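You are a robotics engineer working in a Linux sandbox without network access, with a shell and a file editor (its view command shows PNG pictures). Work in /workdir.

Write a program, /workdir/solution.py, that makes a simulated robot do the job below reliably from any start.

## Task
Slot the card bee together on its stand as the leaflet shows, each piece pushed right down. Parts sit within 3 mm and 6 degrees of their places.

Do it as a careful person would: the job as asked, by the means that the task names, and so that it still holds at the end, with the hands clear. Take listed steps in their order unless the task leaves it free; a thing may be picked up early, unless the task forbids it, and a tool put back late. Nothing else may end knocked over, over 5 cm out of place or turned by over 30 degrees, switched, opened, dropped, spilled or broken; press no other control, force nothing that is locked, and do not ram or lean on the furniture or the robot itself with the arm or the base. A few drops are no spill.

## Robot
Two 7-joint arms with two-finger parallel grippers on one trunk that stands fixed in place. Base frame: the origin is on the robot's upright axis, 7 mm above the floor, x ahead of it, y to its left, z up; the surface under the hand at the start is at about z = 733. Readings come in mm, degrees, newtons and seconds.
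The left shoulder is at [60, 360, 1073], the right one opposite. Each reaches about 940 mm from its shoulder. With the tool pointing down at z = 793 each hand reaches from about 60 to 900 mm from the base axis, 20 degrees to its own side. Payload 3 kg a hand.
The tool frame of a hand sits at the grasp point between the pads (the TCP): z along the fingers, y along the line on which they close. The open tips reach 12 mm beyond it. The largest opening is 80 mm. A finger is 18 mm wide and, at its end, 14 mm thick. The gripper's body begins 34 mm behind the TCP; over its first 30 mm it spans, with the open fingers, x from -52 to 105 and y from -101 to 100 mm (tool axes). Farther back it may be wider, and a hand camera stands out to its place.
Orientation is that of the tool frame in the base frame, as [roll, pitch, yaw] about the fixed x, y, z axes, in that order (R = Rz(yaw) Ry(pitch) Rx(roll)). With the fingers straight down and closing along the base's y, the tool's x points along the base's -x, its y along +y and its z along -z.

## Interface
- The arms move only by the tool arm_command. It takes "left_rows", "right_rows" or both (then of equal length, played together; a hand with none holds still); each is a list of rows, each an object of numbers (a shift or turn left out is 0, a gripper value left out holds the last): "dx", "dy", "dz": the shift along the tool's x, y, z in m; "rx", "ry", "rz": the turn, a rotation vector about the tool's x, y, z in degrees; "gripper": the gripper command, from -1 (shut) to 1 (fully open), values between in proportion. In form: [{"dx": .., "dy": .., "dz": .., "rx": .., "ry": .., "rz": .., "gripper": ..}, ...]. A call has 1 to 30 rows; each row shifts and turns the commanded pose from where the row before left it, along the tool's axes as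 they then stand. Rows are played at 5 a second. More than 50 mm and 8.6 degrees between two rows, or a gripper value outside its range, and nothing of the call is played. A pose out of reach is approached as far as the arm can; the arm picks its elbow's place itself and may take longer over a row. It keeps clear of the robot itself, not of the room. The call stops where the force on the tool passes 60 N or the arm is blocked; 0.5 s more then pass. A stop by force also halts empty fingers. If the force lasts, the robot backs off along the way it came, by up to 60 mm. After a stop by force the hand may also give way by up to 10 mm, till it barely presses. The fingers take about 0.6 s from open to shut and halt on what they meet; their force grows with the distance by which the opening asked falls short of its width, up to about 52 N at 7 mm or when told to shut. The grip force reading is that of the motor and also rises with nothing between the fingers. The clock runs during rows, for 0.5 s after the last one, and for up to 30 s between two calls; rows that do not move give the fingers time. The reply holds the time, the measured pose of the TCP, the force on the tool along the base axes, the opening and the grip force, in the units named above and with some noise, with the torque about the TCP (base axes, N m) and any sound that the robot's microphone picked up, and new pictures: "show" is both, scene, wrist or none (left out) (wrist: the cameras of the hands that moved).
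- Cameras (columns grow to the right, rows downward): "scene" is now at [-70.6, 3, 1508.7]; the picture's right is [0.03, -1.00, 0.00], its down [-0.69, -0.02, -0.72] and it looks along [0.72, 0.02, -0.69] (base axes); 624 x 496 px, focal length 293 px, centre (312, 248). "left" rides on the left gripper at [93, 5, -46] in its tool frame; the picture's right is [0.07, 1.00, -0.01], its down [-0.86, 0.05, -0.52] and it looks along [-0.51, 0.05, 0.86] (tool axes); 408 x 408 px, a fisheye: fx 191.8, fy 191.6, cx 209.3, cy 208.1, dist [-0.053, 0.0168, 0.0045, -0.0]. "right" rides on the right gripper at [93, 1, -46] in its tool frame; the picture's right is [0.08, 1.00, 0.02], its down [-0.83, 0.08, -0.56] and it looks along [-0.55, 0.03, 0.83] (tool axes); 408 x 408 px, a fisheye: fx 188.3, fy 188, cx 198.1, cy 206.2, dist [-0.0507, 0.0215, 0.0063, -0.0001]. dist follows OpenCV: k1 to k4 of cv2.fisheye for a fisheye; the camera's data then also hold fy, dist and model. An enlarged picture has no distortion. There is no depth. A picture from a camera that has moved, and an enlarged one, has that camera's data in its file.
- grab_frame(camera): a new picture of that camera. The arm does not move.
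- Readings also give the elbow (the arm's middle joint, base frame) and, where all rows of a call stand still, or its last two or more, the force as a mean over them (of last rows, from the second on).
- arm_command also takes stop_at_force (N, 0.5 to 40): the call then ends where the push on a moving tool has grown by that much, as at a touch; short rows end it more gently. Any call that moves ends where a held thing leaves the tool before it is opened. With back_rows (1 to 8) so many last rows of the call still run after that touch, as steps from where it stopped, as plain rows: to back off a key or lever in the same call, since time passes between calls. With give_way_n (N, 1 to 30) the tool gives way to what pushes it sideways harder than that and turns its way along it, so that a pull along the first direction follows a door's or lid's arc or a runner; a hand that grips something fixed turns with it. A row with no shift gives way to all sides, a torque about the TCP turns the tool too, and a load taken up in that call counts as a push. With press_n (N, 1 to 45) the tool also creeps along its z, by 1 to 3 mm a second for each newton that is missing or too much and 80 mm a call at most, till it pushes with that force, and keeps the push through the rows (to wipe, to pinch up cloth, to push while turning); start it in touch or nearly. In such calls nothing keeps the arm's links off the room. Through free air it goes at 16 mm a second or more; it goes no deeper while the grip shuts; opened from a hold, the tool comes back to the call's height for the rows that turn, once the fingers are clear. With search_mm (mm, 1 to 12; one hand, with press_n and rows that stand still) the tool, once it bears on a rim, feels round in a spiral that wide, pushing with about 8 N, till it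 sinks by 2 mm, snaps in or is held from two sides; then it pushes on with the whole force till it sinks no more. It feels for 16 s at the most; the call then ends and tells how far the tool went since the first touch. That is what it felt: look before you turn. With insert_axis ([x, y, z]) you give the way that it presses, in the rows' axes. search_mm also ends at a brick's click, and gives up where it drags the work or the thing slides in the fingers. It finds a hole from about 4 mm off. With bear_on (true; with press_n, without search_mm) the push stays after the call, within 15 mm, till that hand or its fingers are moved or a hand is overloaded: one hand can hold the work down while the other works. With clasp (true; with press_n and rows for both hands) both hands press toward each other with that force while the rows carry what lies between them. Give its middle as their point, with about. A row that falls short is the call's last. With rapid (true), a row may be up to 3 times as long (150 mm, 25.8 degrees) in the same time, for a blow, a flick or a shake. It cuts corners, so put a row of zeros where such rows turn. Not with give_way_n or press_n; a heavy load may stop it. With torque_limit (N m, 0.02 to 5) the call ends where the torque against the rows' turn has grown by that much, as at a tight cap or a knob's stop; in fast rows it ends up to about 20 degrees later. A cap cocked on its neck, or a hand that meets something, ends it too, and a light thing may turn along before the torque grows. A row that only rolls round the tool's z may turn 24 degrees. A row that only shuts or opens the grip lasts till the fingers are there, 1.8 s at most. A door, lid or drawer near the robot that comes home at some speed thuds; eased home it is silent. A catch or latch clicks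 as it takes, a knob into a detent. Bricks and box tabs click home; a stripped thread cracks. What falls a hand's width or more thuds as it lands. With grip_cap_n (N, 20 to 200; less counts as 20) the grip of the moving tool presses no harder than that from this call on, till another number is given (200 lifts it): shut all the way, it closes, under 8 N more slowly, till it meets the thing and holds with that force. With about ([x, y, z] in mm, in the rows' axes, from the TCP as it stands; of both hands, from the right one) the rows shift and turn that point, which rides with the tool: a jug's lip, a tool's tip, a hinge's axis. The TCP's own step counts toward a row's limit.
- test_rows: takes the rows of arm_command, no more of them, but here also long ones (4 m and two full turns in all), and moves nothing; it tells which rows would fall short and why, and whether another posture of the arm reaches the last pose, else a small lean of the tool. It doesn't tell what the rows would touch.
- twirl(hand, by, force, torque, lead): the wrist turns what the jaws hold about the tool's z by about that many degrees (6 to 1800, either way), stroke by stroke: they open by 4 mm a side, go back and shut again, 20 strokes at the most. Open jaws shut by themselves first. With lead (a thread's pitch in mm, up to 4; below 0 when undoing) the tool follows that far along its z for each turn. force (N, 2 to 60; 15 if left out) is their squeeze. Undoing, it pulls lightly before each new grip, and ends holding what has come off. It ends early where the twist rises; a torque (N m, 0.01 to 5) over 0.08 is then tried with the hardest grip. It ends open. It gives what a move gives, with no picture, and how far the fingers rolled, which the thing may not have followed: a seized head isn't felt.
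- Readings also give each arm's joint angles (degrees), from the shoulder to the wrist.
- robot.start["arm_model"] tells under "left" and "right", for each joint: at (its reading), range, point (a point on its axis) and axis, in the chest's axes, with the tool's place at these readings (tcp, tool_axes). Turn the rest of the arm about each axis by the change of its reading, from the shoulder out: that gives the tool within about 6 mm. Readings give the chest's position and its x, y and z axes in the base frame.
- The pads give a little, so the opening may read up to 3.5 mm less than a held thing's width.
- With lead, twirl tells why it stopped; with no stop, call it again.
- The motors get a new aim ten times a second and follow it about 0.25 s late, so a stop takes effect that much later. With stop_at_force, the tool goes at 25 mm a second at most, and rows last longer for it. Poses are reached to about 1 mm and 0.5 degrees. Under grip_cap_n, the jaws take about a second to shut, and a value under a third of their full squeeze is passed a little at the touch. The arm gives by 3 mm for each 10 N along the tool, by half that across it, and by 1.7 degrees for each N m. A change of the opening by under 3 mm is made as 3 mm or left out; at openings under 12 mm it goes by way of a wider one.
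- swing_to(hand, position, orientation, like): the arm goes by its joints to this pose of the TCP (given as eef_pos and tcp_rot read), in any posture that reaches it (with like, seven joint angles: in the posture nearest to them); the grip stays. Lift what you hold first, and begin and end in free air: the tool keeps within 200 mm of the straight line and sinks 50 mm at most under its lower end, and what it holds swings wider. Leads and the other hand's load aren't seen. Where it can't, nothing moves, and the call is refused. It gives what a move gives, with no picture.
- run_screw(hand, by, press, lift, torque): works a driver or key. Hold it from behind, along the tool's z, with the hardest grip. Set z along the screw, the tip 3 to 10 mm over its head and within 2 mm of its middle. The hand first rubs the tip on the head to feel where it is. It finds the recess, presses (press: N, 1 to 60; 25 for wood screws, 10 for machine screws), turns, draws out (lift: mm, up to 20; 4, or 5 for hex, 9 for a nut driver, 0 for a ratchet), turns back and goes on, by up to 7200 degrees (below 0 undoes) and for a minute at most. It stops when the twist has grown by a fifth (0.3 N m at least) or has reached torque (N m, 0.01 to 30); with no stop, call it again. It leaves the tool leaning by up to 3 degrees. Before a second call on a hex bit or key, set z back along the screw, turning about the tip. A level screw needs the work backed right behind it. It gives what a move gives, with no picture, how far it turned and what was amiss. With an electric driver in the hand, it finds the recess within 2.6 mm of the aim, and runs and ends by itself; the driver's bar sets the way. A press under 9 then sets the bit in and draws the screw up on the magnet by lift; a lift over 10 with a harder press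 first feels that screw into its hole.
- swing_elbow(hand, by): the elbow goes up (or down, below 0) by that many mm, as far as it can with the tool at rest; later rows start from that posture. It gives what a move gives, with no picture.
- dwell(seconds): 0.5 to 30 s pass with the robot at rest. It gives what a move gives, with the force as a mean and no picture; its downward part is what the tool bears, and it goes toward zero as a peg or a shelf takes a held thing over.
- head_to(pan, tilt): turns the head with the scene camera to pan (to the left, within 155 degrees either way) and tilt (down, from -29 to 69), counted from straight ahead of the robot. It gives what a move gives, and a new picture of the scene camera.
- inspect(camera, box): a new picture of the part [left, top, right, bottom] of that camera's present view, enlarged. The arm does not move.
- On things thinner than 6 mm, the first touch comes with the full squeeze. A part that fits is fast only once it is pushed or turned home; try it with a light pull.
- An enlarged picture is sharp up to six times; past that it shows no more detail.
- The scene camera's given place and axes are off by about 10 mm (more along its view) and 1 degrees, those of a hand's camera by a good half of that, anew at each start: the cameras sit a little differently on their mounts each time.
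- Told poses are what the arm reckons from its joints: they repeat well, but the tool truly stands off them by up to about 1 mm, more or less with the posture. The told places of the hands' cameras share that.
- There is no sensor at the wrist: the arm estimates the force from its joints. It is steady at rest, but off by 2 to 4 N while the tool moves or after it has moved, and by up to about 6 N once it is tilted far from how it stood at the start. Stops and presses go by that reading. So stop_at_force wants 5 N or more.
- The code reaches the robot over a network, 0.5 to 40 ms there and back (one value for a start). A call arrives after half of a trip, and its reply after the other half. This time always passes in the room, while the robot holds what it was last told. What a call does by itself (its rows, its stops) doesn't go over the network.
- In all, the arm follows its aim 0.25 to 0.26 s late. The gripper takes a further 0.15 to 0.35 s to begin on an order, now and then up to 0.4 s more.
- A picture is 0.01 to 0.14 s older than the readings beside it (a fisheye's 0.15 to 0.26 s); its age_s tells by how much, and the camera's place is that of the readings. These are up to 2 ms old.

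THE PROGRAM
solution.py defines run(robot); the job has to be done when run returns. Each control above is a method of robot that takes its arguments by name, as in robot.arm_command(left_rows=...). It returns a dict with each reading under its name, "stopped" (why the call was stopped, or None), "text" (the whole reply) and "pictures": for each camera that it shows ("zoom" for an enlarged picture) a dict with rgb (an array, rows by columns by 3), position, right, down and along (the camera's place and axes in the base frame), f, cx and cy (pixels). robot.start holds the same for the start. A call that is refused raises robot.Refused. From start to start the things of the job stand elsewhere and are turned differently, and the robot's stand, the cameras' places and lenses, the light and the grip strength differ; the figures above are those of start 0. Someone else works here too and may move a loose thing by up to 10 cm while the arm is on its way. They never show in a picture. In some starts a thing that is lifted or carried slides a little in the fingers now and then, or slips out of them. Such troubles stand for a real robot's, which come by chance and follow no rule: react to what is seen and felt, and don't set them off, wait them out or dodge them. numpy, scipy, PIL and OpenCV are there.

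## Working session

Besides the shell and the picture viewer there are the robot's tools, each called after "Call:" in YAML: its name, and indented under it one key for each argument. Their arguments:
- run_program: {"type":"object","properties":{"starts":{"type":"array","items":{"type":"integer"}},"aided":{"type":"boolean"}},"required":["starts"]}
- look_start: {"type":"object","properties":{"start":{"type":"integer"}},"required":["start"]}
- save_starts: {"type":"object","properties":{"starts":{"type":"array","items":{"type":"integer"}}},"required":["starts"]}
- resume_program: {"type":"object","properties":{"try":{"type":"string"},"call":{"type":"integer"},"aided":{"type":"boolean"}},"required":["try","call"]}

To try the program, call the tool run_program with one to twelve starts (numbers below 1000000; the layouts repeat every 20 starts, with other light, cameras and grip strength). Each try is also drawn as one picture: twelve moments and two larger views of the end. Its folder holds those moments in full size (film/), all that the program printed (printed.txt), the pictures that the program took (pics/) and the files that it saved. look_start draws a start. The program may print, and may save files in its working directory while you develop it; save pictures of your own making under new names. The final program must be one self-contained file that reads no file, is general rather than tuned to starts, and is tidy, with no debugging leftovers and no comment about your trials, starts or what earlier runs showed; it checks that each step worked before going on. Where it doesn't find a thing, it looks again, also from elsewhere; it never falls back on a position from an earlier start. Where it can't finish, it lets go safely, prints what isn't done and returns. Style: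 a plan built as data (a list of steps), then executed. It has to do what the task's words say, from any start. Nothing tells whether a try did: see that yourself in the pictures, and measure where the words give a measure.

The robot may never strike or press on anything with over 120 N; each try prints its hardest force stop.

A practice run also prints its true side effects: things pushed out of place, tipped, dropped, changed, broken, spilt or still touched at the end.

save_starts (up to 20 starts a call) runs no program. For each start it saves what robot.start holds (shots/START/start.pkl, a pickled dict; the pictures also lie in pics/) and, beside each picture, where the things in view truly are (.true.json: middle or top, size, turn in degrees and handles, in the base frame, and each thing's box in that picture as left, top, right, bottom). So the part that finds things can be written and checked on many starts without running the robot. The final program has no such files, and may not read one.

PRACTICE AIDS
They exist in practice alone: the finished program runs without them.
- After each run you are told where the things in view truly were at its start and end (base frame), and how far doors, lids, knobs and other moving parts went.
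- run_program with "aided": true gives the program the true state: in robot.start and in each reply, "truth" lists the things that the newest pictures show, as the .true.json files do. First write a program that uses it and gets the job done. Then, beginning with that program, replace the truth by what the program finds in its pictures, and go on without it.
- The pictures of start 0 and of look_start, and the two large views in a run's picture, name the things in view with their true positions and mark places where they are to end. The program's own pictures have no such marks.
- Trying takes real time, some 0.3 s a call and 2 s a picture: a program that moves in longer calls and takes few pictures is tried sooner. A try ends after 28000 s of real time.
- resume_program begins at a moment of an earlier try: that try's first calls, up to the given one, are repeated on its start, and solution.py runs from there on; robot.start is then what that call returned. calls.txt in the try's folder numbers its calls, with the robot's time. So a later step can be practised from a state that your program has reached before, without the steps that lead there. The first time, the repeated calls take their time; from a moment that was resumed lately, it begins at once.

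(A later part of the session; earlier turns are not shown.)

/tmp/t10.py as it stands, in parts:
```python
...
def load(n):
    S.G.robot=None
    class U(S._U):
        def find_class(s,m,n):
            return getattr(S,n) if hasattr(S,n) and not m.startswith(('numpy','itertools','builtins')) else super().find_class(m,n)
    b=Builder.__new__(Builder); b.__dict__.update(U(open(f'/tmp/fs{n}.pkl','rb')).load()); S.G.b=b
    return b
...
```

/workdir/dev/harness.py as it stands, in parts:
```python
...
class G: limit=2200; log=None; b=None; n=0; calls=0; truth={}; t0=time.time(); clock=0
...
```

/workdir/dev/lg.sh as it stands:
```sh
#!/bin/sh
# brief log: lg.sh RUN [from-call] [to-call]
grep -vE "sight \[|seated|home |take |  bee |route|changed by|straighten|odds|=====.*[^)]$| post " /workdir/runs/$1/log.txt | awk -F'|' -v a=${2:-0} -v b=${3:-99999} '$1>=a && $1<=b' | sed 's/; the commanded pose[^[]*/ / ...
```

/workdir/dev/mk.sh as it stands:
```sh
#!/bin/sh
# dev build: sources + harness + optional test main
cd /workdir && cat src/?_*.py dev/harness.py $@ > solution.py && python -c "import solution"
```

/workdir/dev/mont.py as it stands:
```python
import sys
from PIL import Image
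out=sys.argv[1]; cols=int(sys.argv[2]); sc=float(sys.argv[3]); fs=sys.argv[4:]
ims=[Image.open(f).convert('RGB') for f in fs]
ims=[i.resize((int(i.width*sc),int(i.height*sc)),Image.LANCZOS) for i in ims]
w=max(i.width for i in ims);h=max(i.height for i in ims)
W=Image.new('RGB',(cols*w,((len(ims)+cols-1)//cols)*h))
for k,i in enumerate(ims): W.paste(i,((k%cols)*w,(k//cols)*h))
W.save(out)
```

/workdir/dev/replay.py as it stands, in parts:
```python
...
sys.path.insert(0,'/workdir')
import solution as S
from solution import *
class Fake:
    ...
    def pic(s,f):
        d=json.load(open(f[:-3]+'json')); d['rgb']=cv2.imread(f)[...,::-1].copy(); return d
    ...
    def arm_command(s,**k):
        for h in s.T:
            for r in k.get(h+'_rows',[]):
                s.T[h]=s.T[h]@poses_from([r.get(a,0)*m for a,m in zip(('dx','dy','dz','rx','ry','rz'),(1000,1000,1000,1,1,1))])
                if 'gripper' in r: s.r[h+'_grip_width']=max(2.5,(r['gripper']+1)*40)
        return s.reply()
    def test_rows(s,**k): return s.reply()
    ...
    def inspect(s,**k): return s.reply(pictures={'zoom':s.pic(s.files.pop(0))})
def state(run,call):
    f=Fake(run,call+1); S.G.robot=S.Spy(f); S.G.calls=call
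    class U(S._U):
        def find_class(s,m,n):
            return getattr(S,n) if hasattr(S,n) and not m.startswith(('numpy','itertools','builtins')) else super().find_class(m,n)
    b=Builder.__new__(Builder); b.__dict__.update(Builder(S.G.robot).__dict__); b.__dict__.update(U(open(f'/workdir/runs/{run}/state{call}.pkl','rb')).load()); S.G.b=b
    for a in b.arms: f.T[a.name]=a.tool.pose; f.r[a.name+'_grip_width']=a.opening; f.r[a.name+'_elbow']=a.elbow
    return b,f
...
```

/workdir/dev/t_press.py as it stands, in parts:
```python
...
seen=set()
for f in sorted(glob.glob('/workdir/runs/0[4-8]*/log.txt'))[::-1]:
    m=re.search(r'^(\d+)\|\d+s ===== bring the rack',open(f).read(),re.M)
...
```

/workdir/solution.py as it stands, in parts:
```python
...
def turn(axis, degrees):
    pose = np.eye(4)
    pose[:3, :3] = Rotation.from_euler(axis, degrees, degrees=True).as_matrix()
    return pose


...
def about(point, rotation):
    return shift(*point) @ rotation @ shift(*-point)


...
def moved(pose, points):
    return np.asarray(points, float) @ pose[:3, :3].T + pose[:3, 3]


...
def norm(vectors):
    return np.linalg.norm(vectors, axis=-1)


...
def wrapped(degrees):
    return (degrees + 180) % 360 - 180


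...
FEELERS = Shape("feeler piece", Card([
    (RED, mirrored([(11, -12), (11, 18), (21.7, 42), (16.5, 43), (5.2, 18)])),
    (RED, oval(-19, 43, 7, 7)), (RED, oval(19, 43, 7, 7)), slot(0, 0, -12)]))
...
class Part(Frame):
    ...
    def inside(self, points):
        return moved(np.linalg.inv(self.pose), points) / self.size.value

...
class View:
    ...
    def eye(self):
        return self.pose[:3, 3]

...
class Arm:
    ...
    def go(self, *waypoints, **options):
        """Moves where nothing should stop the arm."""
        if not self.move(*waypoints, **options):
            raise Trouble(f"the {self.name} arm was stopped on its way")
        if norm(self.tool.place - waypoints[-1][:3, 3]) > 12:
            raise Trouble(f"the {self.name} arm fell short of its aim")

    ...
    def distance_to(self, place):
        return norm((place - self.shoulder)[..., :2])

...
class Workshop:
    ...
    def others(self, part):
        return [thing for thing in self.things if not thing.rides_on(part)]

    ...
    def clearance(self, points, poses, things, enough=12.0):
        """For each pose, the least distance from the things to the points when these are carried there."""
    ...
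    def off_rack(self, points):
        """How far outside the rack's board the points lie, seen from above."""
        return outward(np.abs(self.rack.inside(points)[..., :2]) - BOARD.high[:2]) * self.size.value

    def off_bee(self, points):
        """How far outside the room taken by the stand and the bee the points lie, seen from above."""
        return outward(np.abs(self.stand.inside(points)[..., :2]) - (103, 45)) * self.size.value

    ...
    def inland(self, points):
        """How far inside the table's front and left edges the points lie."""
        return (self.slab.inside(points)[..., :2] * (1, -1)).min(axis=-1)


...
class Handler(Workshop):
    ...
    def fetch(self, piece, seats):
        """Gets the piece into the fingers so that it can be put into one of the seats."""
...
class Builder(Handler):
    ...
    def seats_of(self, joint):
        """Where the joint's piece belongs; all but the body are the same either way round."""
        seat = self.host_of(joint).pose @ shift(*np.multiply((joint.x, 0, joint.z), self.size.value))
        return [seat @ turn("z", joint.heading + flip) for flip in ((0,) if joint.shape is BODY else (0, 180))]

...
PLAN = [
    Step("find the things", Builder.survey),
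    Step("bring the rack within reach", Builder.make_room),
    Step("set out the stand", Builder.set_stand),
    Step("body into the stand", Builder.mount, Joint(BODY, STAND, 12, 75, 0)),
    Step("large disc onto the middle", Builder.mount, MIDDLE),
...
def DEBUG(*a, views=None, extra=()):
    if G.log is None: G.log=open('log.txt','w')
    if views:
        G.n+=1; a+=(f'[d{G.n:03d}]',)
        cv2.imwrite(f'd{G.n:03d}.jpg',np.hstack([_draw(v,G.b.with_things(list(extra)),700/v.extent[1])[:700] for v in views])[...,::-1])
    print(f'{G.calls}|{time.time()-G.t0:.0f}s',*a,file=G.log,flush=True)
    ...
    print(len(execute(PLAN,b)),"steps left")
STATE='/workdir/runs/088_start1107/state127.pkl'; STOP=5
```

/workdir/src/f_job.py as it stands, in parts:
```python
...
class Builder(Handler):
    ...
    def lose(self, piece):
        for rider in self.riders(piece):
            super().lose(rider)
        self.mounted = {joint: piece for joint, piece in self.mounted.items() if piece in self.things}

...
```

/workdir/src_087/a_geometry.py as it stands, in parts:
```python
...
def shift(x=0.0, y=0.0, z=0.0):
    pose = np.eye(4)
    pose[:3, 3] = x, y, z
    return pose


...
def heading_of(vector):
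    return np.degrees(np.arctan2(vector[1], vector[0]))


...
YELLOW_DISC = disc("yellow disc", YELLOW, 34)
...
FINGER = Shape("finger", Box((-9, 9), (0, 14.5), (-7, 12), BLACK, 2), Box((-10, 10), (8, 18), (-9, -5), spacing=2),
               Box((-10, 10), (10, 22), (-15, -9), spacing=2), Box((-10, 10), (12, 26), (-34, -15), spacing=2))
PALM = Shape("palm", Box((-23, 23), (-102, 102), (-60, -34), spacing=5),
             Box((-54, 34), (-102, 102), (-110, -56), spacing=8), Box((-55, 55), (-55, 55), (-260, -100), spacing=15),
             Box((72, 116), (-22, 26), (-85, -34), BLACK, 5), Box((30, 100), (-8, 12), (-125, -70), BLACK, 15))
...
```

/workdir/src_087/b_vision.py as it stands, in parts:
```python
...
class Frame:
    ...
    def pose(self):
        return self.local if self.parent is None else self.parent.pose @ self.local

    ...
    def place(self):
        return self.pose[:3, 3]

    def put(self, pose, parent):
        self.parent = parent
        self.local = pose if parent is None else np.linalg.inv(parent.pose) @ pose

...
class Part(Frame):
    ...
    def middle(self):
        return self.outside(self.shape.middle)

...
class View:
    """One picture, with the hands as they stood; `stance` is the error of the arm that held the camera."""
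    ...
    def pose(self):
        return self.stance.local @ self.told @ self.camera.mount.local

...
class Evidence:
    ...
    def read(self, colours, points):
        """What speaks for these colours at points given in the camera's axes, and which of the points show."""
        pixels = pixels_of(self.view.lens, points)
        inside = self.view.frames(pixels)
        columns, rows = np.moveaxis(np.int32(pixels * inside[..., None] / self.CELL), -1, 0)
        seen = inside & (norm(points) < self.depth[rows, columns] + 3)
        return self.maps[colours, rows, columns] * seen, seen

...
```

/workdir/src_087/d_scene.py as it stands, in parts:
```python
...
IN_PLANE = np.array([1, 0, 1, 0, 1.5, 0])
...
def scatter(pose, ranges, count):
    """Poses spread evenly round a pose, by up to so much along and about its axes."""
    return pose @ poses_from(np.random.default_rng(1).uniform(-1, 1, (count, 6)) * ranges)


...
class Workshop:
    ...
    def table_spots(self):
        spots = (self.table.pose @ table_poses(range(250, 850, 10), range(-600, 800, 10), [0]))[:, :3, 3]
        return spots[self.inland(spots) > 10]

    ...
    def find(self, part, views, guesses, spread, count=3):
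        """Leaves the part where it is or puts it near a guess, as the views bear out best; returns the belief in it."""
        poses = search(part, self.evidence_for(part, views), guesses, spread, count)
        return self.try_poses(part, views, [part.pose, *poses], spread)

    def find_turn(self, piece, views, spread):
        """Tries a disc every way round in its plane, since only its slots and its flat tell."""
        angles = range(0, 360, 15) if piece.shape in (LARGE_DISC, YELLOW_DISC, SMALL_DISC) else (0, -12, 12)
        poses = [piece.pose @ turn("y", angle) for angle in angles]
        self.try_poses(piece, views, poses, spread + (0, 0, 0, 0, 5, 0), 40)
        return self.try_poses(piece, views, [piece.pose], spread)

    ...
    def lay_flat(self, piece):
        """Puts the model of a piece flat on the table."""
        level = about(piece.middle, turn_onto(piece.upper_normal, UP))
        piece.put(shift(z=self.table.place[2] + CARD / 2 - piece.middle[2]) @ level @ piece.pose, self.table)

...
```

```bash
cd /workdir && sh dev/lg.sh 090_start1107 | grep -v refind | head -30; cat > dev/t_1107.py <<'EOF'
exec(open('/workdir/dev/replay.py').read())
import shutil
b,f=state('088_start1107',127)
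print('slab',b.slab.place,heading_of(b.slab.pose[:,0]))
D='/workdir/runs/087_start1107/pics/'
p=b.pieces[6]; b.lose(p); b.things.append(p); b.lay_flat(p)
S.G.log=open('/dev/null','w')
def V(n,arm=None): return View(f.pic(D+f'{n:03d}_zoom.png'),b.cameras[b.arm],[],b.things,b.table_spots())
for n in [286,378,393,410,426,440,513,537,563,587,602,617,631,645,660,708,724,738,752,807,821,836,887,902,916,930,944,959,973]:
    v=V(n); o=v.pose[:3,3]; a=v.pose[:3,2]; c=o+a*(b.table.place[2]-o[2])/a[2]
    if n in (286,513,708,807,887): print(n,'edge view aims at',c); continue
    p.put(shift(*(c-p.middle)[:2])@p.pose,b.table)
    b.find(p,[v],scatter(p.pose,(40,0,40,0,180,0),5000),4*IN_PLANE); bl=b.find_turn(p,[v],2*IN_PLANE)
    print(n,'aim',c[:2],'disc',p.middle[:2],round(heading_of(p.pose[:,2])),round(bl,2))
EOF
python dev/t_1107.py
```

```text
37|42s seek large black disc [440. 280. 738.] [426.8 272.4 737.3] [-0, 0, 1.0] 0.8361533284187317 [d003]
50|52s edge (0, -1, 0) [-2.6 0.3 0. 0. 0. 0.4] [d005]
50|52s miss [ 29.1 437.9 178.5] -192.7
50|53s push large black disc [426.8 272.4 736.5] [457.7 367.5 736.5] 100
68|76s stroke left [419. 242.5 748.5] 78 0 74 -2.6 [-0.4 -0.3 0.1] [ 0.6 0.9 -0.2]
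74|80s lying [ 0.5 -1.1 -46.8] 0.9 [d006]
74|80s miss [-64.2 342.1 125.3] -234.5
74|80s push large black disc [456.6 366.7 736.5] [438.9 535.7 736.5] 100
93|108s stroke left [454.2 329.9 748.5] 90 0 70 -2.5 [ 0.8 -0.4 -0.6] [-1.1 0.5 -0.9]
99|112s lying [ -1.8 1.3 -42.6] 0.89 [d007]
99|112s miss [-113.1 137.8 68. ] -87.2
99|113s push large black disc [441.4 536.6 736.5] [358.6 545.4 736.5] 68
115|131s stroke left [470.4 513.9 748.5] 144 0 69 -2.4 [-0.1 -0.2 0.2] [-0.1 -0.2 -0.2]
121|136s lying [0.6 0.1 0.5] 0.73 [d008]
121|136s miss [ 1. 74.9 -0.5] -66.8
121|136s push large black disc [358. 545.3 736.5] [336. 602.5 736.5] -1
130|148s stroke left [378.8 510.1 748.5] 120 0 65 -2.4 [0.4 0.3 0.4] [-0.3 0.3 -0.5]
136|151s lying [-0.8 0.7 -1.7] 0.89 [d009]
136|151s miss [ 0.1 12.8 1.7] -7.9
136|151s push large black disc [336.6 603.4 736.5] [333.8 615.6 736.5] 2
144|158s stroke left [357.6 567.2 748.5] 120 0 64 -2.3 [ 0.3 -0.2 -0.3] [-0.5 -0.1 0.4]
150|161s lying [-0.2 0.4 -0.9] 0.89 [d010]
150|161s miss [-1. -0.2 0.8] 4.6
180|216s sink [-0.5 -0.8 1.6 -0.1 0.2 0.3]
191|227s END k 1.065 z 735.0 slab [252.9 636.4 735. ] 0.0 cpu 29
slab [254.8 636.  735. ] -0.25
286 edge view aims at [370.6 629.9 735. ]
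378 aim [474.1 408.8] disc [485.3 439.9] 109 0.88
393 aim [442.9 496. ] disc [434.6 527.4] 108 0.9
410 aim [328.4 539.4] disc [358.9 546.2] 113 0.79
426 aim [337.8 571.3] disc [332.7 601.9] 110 0.88
440 aim [325.1 584.5] disc [328.3 615.3] 110 0.89
513 edge view aims at [368.6 632.8 735. ]
537 aim [486.5 354. ] disc [458.2 367. ] -32 0.9
563 aim [468.6 522.6] disc [443.2 535.8] 26 0.87
587 aim [388.7 553.5] disc [358.2 544. ] 78 0.86
602 aim [349.  514.6] disc [359.7 546.1] 78 0.86
617 aim [329.4 535.5] disc [359.  545.3] 78 0.81
631 aim [389.2 542.6] disc [357.8 545.6] 78 0.86
645 aim [376.7 520.3] disc [359.1 545.1] 77 0.85
660 aim [328.2 545.6] disc [358.7 545. ] 77 0.8
708 edge view aims at [369.5 632.2 735. ]
724 aim [335.5 524. ] disc [360.1 545.8] 77 0.88
738 aim [327.8 542. ] disc [357.8 545.5] 78 0.81
752 aim [374.2 518.5] disc [358.7 545.2] 78 0.86
807 edge view aims at [367.8 632.8 735. ]
821 aim [349.5 515.3] disc [360.  546.4] 77 0.89
836 aim [329.9 535.3] disc [359. 545.] 77 0.8
887 edge view aims at [368.5 632.8 735. ]
902 aim [349.9 515.4] disc [359.8 546.6] 77 0.89
916 aim [334.  526.9] disc [359.3 544.6] 78 0.89
930 aim [355.9 514.5] disc [359.  546.6] 77 0.9
944 aim [342.8 517.7] disc [359.8 544.8] 77 0.88
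959 aim [387.5 529.8] disc [357.2 545.6] 78 0.86
973 aim [387.5 532.2] disc [359.1 545.3] 78 0.91<string>:38: DeprecationWarning: Pickle, copy, and deepcopy support will be removed from itertools in Python 3.14.
```

```bash
cd /workdir && cat > /tmp/x.py <<'EOF'
def MAIN(robot):
    print(robot.start['text'][:1200])
    cv2.imwrite('s.png',robot.inspect(camera='scene',box=[200,130,460,340])['pictures']['zoom']['rgb'][...,::-1])
EOF
sh dev/mk.sh /tmp/x.py
```

```text
(no output)
```

Call:
resume_program:
  try: "087_start1103"
  call: 430

```text
start 1103: the program ran to its end; ended at 878 s after 1 calls; force stops 0; side effects: none; picture: runs/091_start1103/film.png
truly, at the start (base frame, mm): bee stand middle [666.0, -46.0, 747.0], turned -93.0 degrees; card bee body middle [720.0, 214.0, 782.0], turned -92.0 degrees; small black card disc middle [572.0, 315.0, 763.0], turned 99.0 degrees; yellow card disc middle [582.0, 218.0, 770.0], turned 92.0 degrees; large black card disc middle [579.0, 250.0, 773.0], turned 84.0 degrees; yellow card disc middle [585.0, 141.0, 770.0], turned 87.0 degrees; small black card disc middle [587.0, 165.0, 763.0], turned 97.0 degrees; card wing middle [673.0, 289.0, 779.0], turned -88.0 degrees; card wing middle [676.0, 207.0, 779.0], turned -88.0 degrees; card feeler piece middle [655.0, 93.0, 769.0], turned 92.0 degrees; bee parts rack middle [642.0, 206.0, 743.0], turned -88.0 degrees
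truly, at the end (base frame, mm): bee stand middle [531.0, -151.0, 747.0], turned -65.0 degrees; card bee body middle [531.0, -150.0, 787.0], turned -65.0 degrees; small black card disc middle [572.0, 315.0, 763.0], turned 99.0 degrees; yellow card disc middle [526.0, -140.0, 806.0], turned 115.0 degrees; large black card disc middle [536.0, -161.0, 806.0], turned 115.0 degrees; yellow card disc middle [640.0, 25.0, 733.0], turned 127.0 degrees; small black card disc middle [587.0, 165.0, 763.0], turned 97.0 degrees; card wing middle [673.0, 289.0, 779.0], turned -88.0 degrees; card wing middle [676.0, 207.0, 779.0], turned -88.0 degrees; card feeler piece middle [655.0, 93.0, 769.0], turned 92.0 degrees; bee parts rack middle [642.0, 206.0, 743.0], turned -88.0 degrees; bee leaflet middle [936.0, -110.0, 864.0], turned -78.0 degrees
clock: 878.0
left_eef_pos: [499.8, 620.8, 999.9]
left_tcp_rot: [180.0, -0.1, 179.9]
left_ft_force: [-0.2, -1.1, 0.2]
left_moment: [0.2, -0.12, 0.02]
left_grip_width: 79.9
left_finger_force: 0.1
left_joint angles: [-49.7, -1.2, 19.0, 131.0, 0.4, 50.2, -31.1]
left_elbow: [127.0, 396.8, 1391.1]
right_eef_pos: [636.4, -9.4, 969.0]
right_tcp_rot: [-179.9, -42.0, 47.1]
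right_ft_force: [-0.1, 2.0, 1.6]
right_moment: [-0.11, 0.02, 0.02]
right_grip_width: 27.8
right_finger_force: 0.0
right_joint angles: [-8.9, 26.8, 38.3, 124.2, -15.6, -4.7, -190.6]
right_elbow: [266.0, -341.1, 1326.0]
right joints allow a turn about the tool's z of: [360.0, -60.0]
chest position: [-0.0, 0.1, 1073.1]
chest axes: [[1.0, 0.0, 0.0001], [0.0, 1.0, -0.0001], [-0.0001, 0.0001, 1.0]]
head pan, tilt: [0.0, 48.1]
```

```bash
cd /workdir && cat > /tmp/x.py <<'EOF'
def MAIN(robot):
    print('\n'.join(l for l in robot.start['text'].split('\n') if not l.startswith(('left','chest','head'))))
EOF
sh dev/mk.sh /tmp/x.py; python - <<'EOF'
import pickle,glob
s=pickle.load(open('/workdir/runs/088_start1103/start.pkl','rb'))
for h in ('left','right'):
    m=s['arm_model'][h]
    print(h,[j['range'] for j in m['joints']] if 'joints' in m else m)
EOF
```

```text
left {'at': [-4.86, -18.27, -1.37, 138.24, -0.48, 60.05, -5.92], 'range': [[-164.0, 164.0], [-99.0, 99.0], [-164.0, 164.0], [6.0, 174.0], [-164.0, 164.0], [-33.0, 179.0], [-209.0, 119.0]], 'point': [[60.0, 360.0, 0.0], [60.0, 360.0, 0.0], [-38.7, 351.6, 300.1], [39.2, 360.2, 325.9], [411.0, 399.4, 205.6], [411.0, 399.4, 205.6], [498.5, 408.5, 98.5]], 'axis': [[0.0, 0.0, -1.0], [-0.0847, 0.9964, 0.0], [0.3124, 0.0265, -0.9496], [-0.1073, 0.9942, -0.0075], [-0.8617, -0.0892, 0.4995], [-0.1031, 0.9947, -0.0002], [0.0003, 0.0002, 1.0]], 'slides': [False, False, False, False, False, False, False], 'tcp': [498.4, 408.4, -1.5], 'tool_axes': [[-1.0, 0.0001, 0.0003], [0.0001, 1.0, -0.0002], [-0.0003, -0.0002, -1.0]]}
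right {'at': [30.66, -2.14, 5.48, 126.13, 0.21, 55.95, 36.03], 'range': [[-164.0, 164.0], [-99.0, 99.0], [-164.0, 164.0], [6.0, 174.0], [-164.0, 164.0], [-33.0, 179.0], [-209.0, 119.0]], 'point': [[60.0, -360.0, 0.0], [60.0, -360.0, 0.0], [49.8, -366.0, 315.8], [116.4, -317.4, 318.8], [411.1, -102.9, 172.5], [411.1, -102.9, 172.5], [482.4, -51.2, 65.6]], 'axis': [[0.0, 0.0, 1.0], [-0.51, 0.8602, 0.0], [-0.0322, -0.0191, 0.9993], [-0.5897, 0.8076, -0.0036], [0.6707, 0.4872, -0.5592], [-0.588, 0.8088, -0.0005], [0.0009, 0.0, -1.0]], 'slides': [False, False, False, False, False, False, False], 'tcp': [482.5, -51.1, -34.4], 'tool_axes': [[-1.0, 0.0002, -0.0009], [0.0002, 1.0, 0.0], [0.0009, 0.0, -1.0]]}
```

Call:
resume_program:
  try: "087_start1103"
  call: 431

```text
start 1103: the program ran to its end; ended at 880 s after 0 calls; force stops 0; side effects: none; picture: runs/092_start1103/film.png
truly, at the start (base frame, mm): bee stand middle [666.0, -46.0, 747.0], turned -93.0 degrees; card bee body middle [720.0, 214.0, 782.0], turned -92.0 degrees; small black card disc middle [572.0, 315.0, 763.0], turned 99.0 degrees; yellow card disc middle [582.0, 218.0, 770.0], turned 92.0 degrees; large black card disc middle [579.0, 250.0, 773.0], turned 84.0 degrees; yellow card disc middle [585.0, 141.0, 770.0], turned 87.0 degrees; small black card disc middle [587.0, 165.0, 763.0], turned 97.0 degrees; card wing middle [673.0, 289.0, 779.0], turned -88.0 degrees; card wing middle [676.0, 207.0, 779.0], turned -88.0 degrees; card feeler piece middle [655.0, 93.0, 769.0], turned 92.0 degrees; bee parts rack middle [642.0, 206.0, 743.0], turned -88.0 degrees
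truly, at the end (base frame, mm): bee stand middle [531.0, -151.0, 747.0], turned -65.0 degrees; card bee body middle [531.0, -150.0, 787.0], turned -65.0 degrees; small black card disc middle [572.0, 315.0, 763.0], turned 99.0 degrees; yellow card disc middle [640.0, 25.0, 733.0], turned 127.0 degrees; small black card disc middle [587.0, 165.0, 763.0], turned 97.0 degrees; card wing middle [673.0, 289.0, 779.0], turned -88.0 degrees; card wing middle [676.0, 207.0, 779.0], turned -88.0 degrees; card feeler piece middle [655.0, 93.0, 769.0], turned 92.0 degrees; bee parts rack middle [642.0, 206.0, 743.0], turned -88.0 degrees; bee leaflet middle [936.0, -110.0, 864.0], turned -78.0 degrees
clock: 879.7
right_eef_pos: [639.5, -9.4, 823.6]
right_tcp_rot: [-179.7, -42.0, 46.9]
right_ft_force: [-2.4, 2.7, 0.5]
right_moment: [-0.05, -0.14, -0.16]
right_grip_width: 27.8
right_finger_force: 0.0
right_joint angles: [7.3, 44.2, 19.9, 118.4, -18.3, -19.2, -190.5]
right_elbow: [330.0, -297.1, 1246.0]
right joints allow a turn about the tool's z of: [360.0, -80.0]
```

```bash
cd /workdir && cat > /tmp/x.py <<'EOF'
def MAIN(robot):
    f=lambda r:print(' '.join(l for l in r['text'].split('\n') if not l.startswith(('left','chest','head','right_m','right_fi','right_g','right_el'))))
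    f(robot.test_rows(right_rows=[{'dz':.07},{'dz':.02}]))
    f(robot.arm_command(right_rows=[{'dz':.014}]*6))
EOF
sh dev/mk.sh /tmp/x.py
```

```text
(no output)
```

Call:
resume_program:
  try: "087_start1103"
  call: 431

```text
start 1103: the program ran to its end; ended at 881 s after 2 calls; force stops 0; side effects: bee rib1 is still touched; picture: runs/093_start1103/film.png
truly, at the start (base frame, mm): bee stand middle [666.0, -46.0, 747.0], turned -93.0 degrees; card bee body middle [720.0, 214.0, 782.0], turned -92.0 degrees; small black card disc middle [572.0, 315.0, 763.0], turned 99.0 degrees; yellow card disc middle [582.0, 218.0, 770.0], turned 92.0 degrees; large black card disc middle [579.0, 250.0, 773.0], turned 84.0 degrees; yellow card disc middle [585.0, 141.0, 770.0], turned 87.0 degrees; small black card disc middle [587.0, 165.0, 763.0], turned 97.0 degrees; card wing middle [673.0, 289.0, 779.0], turned -88.0 degrees; card wing middle [676.0, 207.0, 779.0], turned -88.0 degrees; card feeler piece middle [655.0, 93.0, 769.0], turned 92.0 degrees; bee parts rack middle [642.0, 206.0, 743.0], turned -88.0 degrees
truly, at the end (base frame, mm): bee stand middle [540.0, -142.0, 747.0], turned -65.0 degrees; card bee body middle [541.0, -140.0, 787.0], turned -65.0 degrees; small black card disc middle [572.0, 315.0, 763.0], turned 99.0 degrees; yellow card disc middle [537.0, -130.0, 806.0], turned 116.0 degrees; large black card disc middle [547.0, -151.0, 806.0], turned 115.0 degrees; yellow card disc middle [640.0, 25.0, 733.0], turned 127.0 degrees; small black card disc middle [587.0, 165.0, 763.0], turned 97.0 degrees; card wing middle [673.0, 289.0, 779.0], turned -88.0 degrees; card wing middle [676.0, 207.0, 779.0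], turned -88.0 degrees; card feeler piece middle [655.0, 93.0, 769.0], turned 92.0 degrees; bee parts rack middle [642.0, 206.0, 743.0], turned -88.0 degrees; bee leaflet middle [936.0, -110.0, 864.0], turned -78.0 degrees
every row is in reach
clock: 881.3 right_eef_pos: [674.3, 23.2, 794.0] right_tcp_rot: [179.4, -43.1, 47.5] right_ft_force: [-3.3, 1.6, 0.9] right_joint angles: [12.0, 53.1, 17.5, 105.9, -18.2, -17.4, -190.2] right joints allow a turn about the tool's z of: [360.0, -90.0] the right wrist leant on something, up to 63 N hardest press of base, trunk or arm so far: 61 N stops so far: 1 stopped in row 6 (right hand): the arm was blocked (hand on something outside); the commanded pose is now the measured one
```

```bash
cd /workdir && nproc && free -g | head -2 && for d in runs/0[4-9]*; do n=$(ls $d/state*.pkl 2>/dev/null | wc -l); [ $n -ge 14 ] && printf "%s:%s " $(basename $d) $n; done; echo; cat dev/x_inject.py; cat dev/ed.py; sed -n 1,75p src/a_geometry.py | grep -A3 "^def "| grep -v '^--' | grep -v '^$' | head -60
```

```text
2
               total        used        free      shared  buff/cache   available
Mem:               3           0           3           0           0           3
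047_start500:16 047_start502:32 047_start503:30 047_start505:16 047_start506:17 047_start515:20 047_start517:24 047_start518:24 047_start519:25 049_start601:16 049_start602:19 049_start604:17 049_start607:17 049_start608:23 049_start609:25 049_start610:17 049_start615:17 049_start618:27 049_start619:19 051_start700:18 051_start703:16 051_start705:16 051_start706:23 051_start711:16 051_start712:19 051_start713:16 051_start714:17 051_start716:27 051_start717:23 054_start800:20 054_start802:29 054_start804:21 054_start806:37 054_start807:27 054_start809:32 054_start811:32 054_start813:20 054_start816:24 054_start819:23 056_start804:14 065_start908:26 065_start919:18 077_start1006:17 088_start1103:15 
HAZARD=1/260
def MAIN(robot):
    rnd=np.random.default_rng(int(abs(sum(robot.start['left_eef_pos']))*10)+SEED)
    play=Arm.play
    def faulty(s,rows,**o):
        b=G.b
        if b and s.name=='left' and b.held and 'dx' in rows[0] and getattr(b.held,'drops',0)<1:
            hit=np.flatnonzero(rnd.random(min(len(rows),27))<HAZARD*(3 if len(rows)>12 and not o else 1))
            if len(hit):
                k=hit[0]; b.held.drops=1
                play(s,rows[:k]+[dict(rows[k],gripper=-0.7)]+rows[k+1:k+3]); play(s,[{'gripper':-1}])
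                DEBUG('INJECT',b.held.shape.name,s.tool.place-b.table.place,'rack',b.off_rack(s.tool.place).round(),'bee',b.off_bee(s.tool.place).round(),s.opening)
                return False
        return play(s,rows,**o)
    Arm.play=faulty
    _run(robot)
SEED=0
def sub(p,*pairs):
    p='/workdir/src/'+p if '/' not in p else p
    s=open(p).read()
    for a,b in zip(pairs[::2],pairs[1::2]):
        if isinstance(a,tuple):
            i=s.index(a[0]); j=s.index(a[1],i) if a[1] else len(s); s=s[:i]+b+s[j:]
        else:
            assert a in s,(p,a)
            s=s.replace(a,b)
    open(p,'w').write(s)
def shift(x=0.0, y=0.0, z=0.0):
    pose = np.eye(4)
    pose[:3, 3] = x, y, z
    return pose
def turn(axis, degrees):
    pose = np.eye(4)
    pose[:3, :3] = Rotation.from_euler(axis, degrees, degrees=True).as_matrix()
    return pose
def turn_onto(start, end):
    """The least turn that takes one direction to another."""
    pose = np.eye(4)
    pose[:3, :3] = Rotation.align_vectors([end], [start])[0].as_matrix()
def about(point, rotation):
    return shift(*point) @ rotation @ shift(*-point)
def poses_from(steps):
    """The pose for each row of three shifts and a rotation vector."""
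    steps = np.asarray(steps, float)
    poses = np.zeros(steps.shape[:-1] + (4, 4))
def step_between(start, end):
    """Shifts and rotation vector that lead from one pose to another, in the axes of the first."""
    step = np.linalg.inv(start) @ end
    return np.r_[step[:3, 3], Rotation.from_matrix(step[:3, :3]).as_rotvec(degrees=True)]
def poses_along(start, end, length, angle):
    """Poses on the straight way to `end`, no more than `length` and `angle` apart."""
    step = step_between(start, end)
    count = int(np.ceil(max(norm(step[:3]) / length, norm(step[3:]) / angle, 1)))
```

```bash
cd /workdir && cat > dev/t_mc.py <<'EOF'
"""offline Monte-Carlo of the planning for fallen flat pieces: t_mc.py BUILD.py first last [v]"""
import sys, importlib.util, os, warnings; warnings.simplefilter('ignore')
os.environ['OMP_NUM_THREADS']=os.environ['OPENBLAS_NUM_THREADS']='1'
spec=importlib.util.spec_from_file_location('solution',sys.argv[1]); m=importlib.util.module_from_spec(spec); sys.modules['solution']=m; spec.loader.exec_module(m)
exec(open('/workdir/dev/replay.py').read())
import re,time
V=len(sys.argv)>4
if not V: S.G.log=open('/dev/null','w')
cases=[]
for run in sorted(glob.glob('/workdir/runs/05[14]_*')+glob.glob('/workdir/runs/088_*')):
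    for l in open(run+'/log.txt'):
        if 'TROUBLE' in l: break
        for st in PLAN:
            if st.joint and l.strip().endswith('===== '+st.title): cases.append((os.path.basename(run),int(l.split('|')[0]),st))
class Done(BaseException): pass
for i in (range(int(sys.argv[2]),int(sys.argv[3])) if ',' not in sys.argv[2] else eval(sys.argv[2])):
    r=np.random.default_rng(i); run,call,st=cases[r.integers(len(cases))]
    b,f=state(run,call); p=next(q for q in b.pieces if q.shape is st.joint.shape and q not in b.mounted.values())
    if p not in b.things: continue
    a,c=p.middle,b.stand.place; b.lay_flat(p)
    while True:
        x=a+(c-a)*r.uniform(0,1.05)+r.normal(0,55,3); p.put(shift(*(x-p.middle)[:2])@about(p.middle,turn('z',r.uniform(0,360)))@p.pose,b.table)
        if b.clearance(p.skin,[np.eye(4)],b.others(p))[0]>0.5 and b.off_rack(p.middle)>0 and abs(b.stand.inside(p.middle)[:2]/(70,45)).max()>1 and b.inland(p.middle)>30: break
    info=f'{i} {run} {p.shape.name[:6]} {p.middle[:2].round()} rack {b.off_rack(p.middle):.0f} bee {b.off_bee(p.middle):.0f}'
    N=Counter(); old=[p.pose]
    def stroke(way,opening,depth,pace=5,widen=0):
        old[0]=p.pose; N['rack' if depth>5 else 'drag' if depth>0 else 'push' if widen else 'shove']+=1
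        if sum(N.values())>90 or time.process_time()-t>400: N['FAIL']=1; raise Done
    def sight(piece):
        d=wrapped(heading_of(p.pose[:,2])-heading_of(old[0][:,2])); L=norm(moved(old[0],p.shape.middle*b.size.value)-p.middle)
        e=1 if p.shape is FEELERS else min(1,r.uniform(.35,1.2))
        got=np.clip(d*e,-L,L)
        p.put(shift(*r.normal(0,.7,2))@about(p.middle,turn('z',got-d+r.normal(0,1.5)))@p.pose,b.table); return True
    def close(piece): raise Done
    b.stroke=stroke; b.sight_lying=sight; b.sight_edge=b.fit=b.refind=b.park=b.travel=lambda *a,**k:None; b.close_on=close
    b.take_stock=lambda:N.update(['stock'])
    b.gets_level_to=lambda pose:b.arm.distance_to(pose[:3,3])>300
    t=time.process_time()
    try:
        for k in range(4):
            try: b.fetch(p,b.seats_of(st.joint))
            except Trouble as e:
                if 'fell short' in str(e): break
                N['trouble']+=1; DEBUG('TROUBLE',e)
        else: N['FAIL']=1
    except Done: pass
    print(info,dict(N),f'{time.process_time()-t:.0f}s',flush=True)
EOF
sh dev/mk.sh && cp solution.py tmp/old_dev.py && (timeout 560 python dev/t_mc.py /workdir/tmp/old_dev.py 0 20 > tmp/mc_old_a.txt 2>&1 & timeout 560 python dev/t_mc.py /workdir/tmp/old_dev.py 20 40 > tmp/mc_old_b.txt 2>&1; wait); cat tmp/mc_old_?.txt
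```

```text
0 054_start819 body [691. -39.] rack 119 bee 120 {'push': 11} 10s
1 051_start714 yellow [561.  32.] rack 83 bee 42 {'push': 9} 61s
2 054_start816 yellow [573. -27.] rack 53 bee 71 {'push': 10} 33s
3 054_start816 large  [529. -15.] rack 56 bee 49 {'push': 9} 45s
4 054_start809 yellow [466. -29.] rack 57 bee 96 {'push': 6} 1s
5 054_start804 body [517. -50.] rack 85 bee 47 {'push': 8} 3s
6 051_start714 body [710.   7.] rack 95 bee 146 {'push': 6} 1s
7 088_start1103 small  [ 502. -275.] rack 343 bee 34 {'push': 8, 'stock': 2, 'shove': 1} 87s
8 054_start809 large  [ 360. -263.] rack 276 bee 43 {'shove': 1, 'stock': 1, 'push': 7} 21s
9 051_start713 wing [604. 299.] rack 57 bee 441 {'push': 4} 0s
10 054_start813 yellow [514. -30.] rack 31 bee 106 {'shove': 1, 'stock': 1, 'push': 6} 84s
11 051_start705 yellow [595. -26.] rack 86 bee 106 {'push': 10} 35s
12 054_start800 body [508. -29.] rack 92 bee 57 {'push': 6} 1s
13 088_start1103 body [599. -47.] rack 116 bee 64 {'push': 6} 1s
14 051_start705 yellow [546. -67.] rack 116 bee 47 {'push': 12} 84s
15 088_start1103 yellow [ 448. -223.] rack 302 bee 61 {'push': 8} 13s
20 054_start819 yellow [666.  32.] rack 50 bee 128 {'push': 12} 64s
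21 051_start711 feeler [413. -72.] rack 101 bee 55 {'shove': 1, 'stock': 1, 'push': 5} 18s
22 054_start813 yellow [457.   4.] rack 74 bee 119 {'push': 6} 1s
23 051_start703 yellow [544.  21.] rack 46 bee 67 {'push': 8} 9s
24 051_start713 small  [430.  -4.] rack 99 bee 112 {'push': 6} 0s
25 051_start714 small  [528. -10.] rack 138 bee 14 {'drag': 1, 'stock': 2, 'push': 11} 224s
26 054_start819 large  [461. 100.] rack 102 bee 142 {'push': 4} 0s
27 051_start703 body [584. -62.] rack 132 bee 43 {'push': 8} 2s
28 054_start802 yellow [667.  81.] rack 33 bee 100 {'shove': 2, 'stock': 2, 'push': 5} 134s
29 088_start1103 yellow [546. -23.] rack 91 bee 27 {'push': 11} 63s
```

```bash
cd /workdir && python - <<'EOF'
import solution as S
print(len(S.PALM.skin),len(S.FINGER.skin),len(S.YELLOW_DISC.skin))
EOF
sed -n '/^def moved/,/^def marks/p' src/a_geometry.py | head -70; sed -n '/^class Frame/,/^class Camera/p' src/?_*.py | head -100; timeout 300 python -m cProfile -s cumtime dev/t_mc.py /workdir/tmp/old_dev.py 2 3 2>&1 | head -40 | cut -c1-130
```

```text
1538 551 776
def moved(pose, points):
    return np.asarray(points, float) @ pose[:3, :3].T + pose[:3, 3]


def swept(poses, points):
    """The points as moved by each of the poses."""
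    poses = np.asarray(poses)
    return points @ poses[:, :3, :3].transpose(0, 2, 1) + poses[:, None, :3, 3]


def norm(vectors):
    return np.linalg.norm(vectors, axis=-1)


def unit(vectors):
    return vectors / np.maximum(norm(vectors), 1e-9)[..., None]


def heading_of(vector):
    return np.degrees(np.arctan2(vector[1], vector[0]))


def angle_between(first, second):
    return np.degrees(np.arccos(np.clip(first @ second, -1, 1)))


def towards(heading):
    return turn("z", heading)[:3, 0]


def wrapped(degrees):
    return (degrees + 180) % 360 - 180


def batchwise(function, rows, size):
    """The function's results for all rows, worked out some at a time to save memory."""
    return np.concatenate([function(some) for some in np.array_split(rows, len(rows) // size + 1)])


# ---------------------------------------------------------------------------- shapes

TABLE, WOOD, GREEN, YELLOW, BLACK, RED, WHITE, RIM, OWN, FOREIGN = range(10)
CUT = 255
CARD = 3.0

# Points on a shape's surface: the normal of their face, the way into that face, and its colour.
Marks = namedtuple("Marks", "points normals inward colours")


def marks(points, normal, inward, colour):
class Frame:
    """A pose that rides on another frame, or stands in the base frame."""

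    def __init__(self, parent=None, local=None):
        self.parent = parent
        self.local = np.eye(4) if local is None else local

    @property
    def pose(self):
        return self.local if self.parent is None else self.parent.pose @ self.local

    @property
    def place(self):
        return self.pose[:3, 3]

    def put(self, pose, parent):
        self.parent = parent
        self.local = pose if parent is None else np.linalg.inv(parent.pose) @ pose

    def rides_on(self, frame):
        return self is frame or (self.parent is not None and self.parent.rides_on(frame))


class Size:
    """The factor by which things are larger than their shapes."""

    value = 1.0


class Part(Frame):
    """A thing in the room."""

    def __init__(self, shape, size=Size, parent=None, local=None):
        super().__init__(parent, local)
        self.shape, self.size = shape, size

    def outside(self, points):
        return moved(self.pose, np.multiply(points, self.size.value))

    def inside(self, points):
        return moved(np.linalg.inv(self.pose), points) / self.size.value

    def distance(self, points):
        return self.shape.distance(self.inside(points)) * self.size.value

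    def hit(self, eye, points):
        return self.shape.hit(self.inside(eye), self.inside(points))

    @property
    def middle(self):
        return self.outside(self.shape.middle)

    @property
    def skin(self):
        return self.outside(self.shape.skin)

    @property
    def upper_normal(self):
        """The normal of a card's upper face."""
        normal = self.pose[:3, 1]
        return normal if normal[2] >= 0 else -normal


# ---------------------------------------------------------------------------- pictures

# Each colour, in brighter and dimmer light, as logarithms measured against the table: red to green,
# green to blue, brightness; then how widely each of the three varies.
PALETTE = {
    TABLE: [((0.00, 0.00, -0.10), (0.019, 0.032, 0.30))],
    WOOD: [((0.31, 0.25, -0.40), (0.065, 0.13, 0.32)), ((0.29, 0.27, -0.90), (0.08, 0.13, 0.35))],
    GREEN: [((-0.45, 0.50, -0.75), (0.20, 0.16, 0.48))],
    YELLOW: [((0.29, 1.30, -0.35), (0.08, 0.45, 0.38)), ((0.32, 0.92, -1.20), (0.08, 0.26, 0.40))],
    BLACK: [((0.10, -0.08, -1.08), (0.05, 0.06, 0.18)), ((0.11, -0.03, -1.55), (0.06, 0.08, 0.33)),
            ((0.17, 0.09, -1.95), (0.08, 0.15, 0.30))],
    RED: [((1.05, 0.12, -1.40), (0.26, 0.34, 0.45))],
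    WHITE: [((0.06, -0.09, 0.30), (0.04, 0.05, 0.20)), ((0.08, -0.055, -0.05), (0.038, 0.048, 0.28)),
            ((0.06, -0.045, -0.55), (0.04, 0.05, 0.20))],
    RIM: [((0.14, 0.02, -0.60), (0.06, 0.08, 0.55))],
}


def sample(image, pixels):
    """The image's values at these places (last axis: column, row); zero outside it."""
    flat = np.float32(pixels).reshape(-1, 2)
    padded = np.resize(flat, (len(flat) // 1024 + 1, 1024, 2))
    values = cv2.remap(image, padded, None, cv2.INTER_LINEAR)
    return values.reshape((-1,) + image.shape[2:])[:len(flat)].reshape(pixels.shape[:-1] + image.shape[2:])


def pixels_of(lens, local):
    """Where points, given in a camera's axes, show in its picture."""
    if lens.get("model") == "fisheye":
        angle = np.arctan2(norm(local[..., :2]), local[..., 2])
        flat = unit(local[..., :2]) * (angle * np.polyval([*lens["dist"][::-1], 1], angle ** 2))[..., None]
    else:
        flat = local[..., :2] / np.maximum(local[..., 2:], 1.0)
    return flat * (lens["f"], lens.get("fy", lens["f"])) + (lens["cx"], lens["cy"])


def camera_pose(picture):
2 054_start816 yellow [573. -27.] rack 53 bee 71 {'push': 10} 33s
         12666313 function calls (12447100 primitive calls) in 33.236 seconds

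   Ordered by: cumulative time

   ncalls  tottime  percall  cumtime  percall filename:lineno(function)
    433/1    0.004    0.000   33.237   33.237 {built-in method builtins.exec}
        1    0.006    0.006   33.237   33.237 t_mc.py:1(<module>)
        1    0.000    0.000   32.713   32.713 old_dev.py:2000(fetch)
        1    0.000    0.000   32.713   32.713 old_dev.py:1987(retrieve)
        1    0.000    0.000   32.713   32.713 old_dev.py:1867(take_at_brink)
        1    0.001    0.001   32.689   32.689 old_dev.py:1838(push_to_brink)
       10    0.094    0.009   32.683    3.268 old_dev.py:1741(push)
     6579    5.314    0.001   27.373    0.004 old_dev.py:1340(clearance)
     3151    0.041    0.000   26.972    0.009 old_dev.py:1352(hand_clearance)
   561712   12.247    0.000   12.247    0.000 {method 'reduce' of 'numpy.ufunc' objects}
    34004    0.023    0.000    6.583    0.000 {method 'all' of 'numpy.ndarray' objects}
    34764    0.013    0.000    6.561    0.000 _methods.py:66(_all)
    30314    0.650    0.000    5.417    0.000 old_dev.py:379(inside)
   215718    4.763    0.000    4.820    0.000 old_dev.py:78(moved)
    25200    0.104    0.000    3.698    0.000 old_dev.py:261(distance)
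   158732    0.051    0.000    2.974    0.000 {method 'max' of 'numpy.ndarray' objects}
   158732    0.032    0.000    2.923    0.000 _methods.py:41(_amax)
    10784    0.022    0.000    2.733    0.000 {built-in method builtins.all}
    45696    0.065    0.000    2.705    0.000 old_dev.py:883(reaches)
   135687    0.463    0.000    2.351    0.000 old_dev.py:167(distance)
   151162    0.424    0.000    2.316    0.000 old_dev.py:140(outward)
    14286    0.010    0.000    2.106    0.000 {method 'min' of 'numpy.ndarray' objects}
    14286    0.005    0.000    2.097    0.000 _methods.py:45(_amin)
    45804    0.038    0.000    1.808    0.000 old_dev.py:864(wrist_turn)
   305456    0.189    0.000    1.789    0.000 old_dev.py:88(norm)
    45804    0.089    0.000    1.649    0.000 old_dev.py:742(hand_heading)
   305703    0.774    0.000    1.575    0.000 _linalg.py:2623(norm)
    45820    0.454    0.000    1.476    0.000 numeric.py:1556(cross)
    90747    0.048    0.000    1.136    0.000 fromnumeric.py:51(_wrapfunc)
    15456    0.079    0.000    1.057    0.000 old_dev.py:227(distance)
   137513    0.246    0.000    0.931    0.000 numeric.py:1482(moveaxis)
    25206    0.012    0.000    0.875    0.000 fromnumeric.py:2018(nonzero)
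12502/9048    0.050    0.000    0.871    0.000 _util.py:1203(wrapper)
       64    0.003    0.000    0.854    0.013 __init__.py:1(<module>)
```

```bash
cd /workdir && python dev/mont.py pics/m1.png 1 0.55 runs/088_start1103/d048.jpg runs/088_start1103/d052.jpg runs/088_start1103/d055.jpg && python dev/mont.py pics/m2.png 2 0.5 runs/088_start1103/d044.jpg runs/088_start1103/d045.jpg
```

```text
(no output)
```

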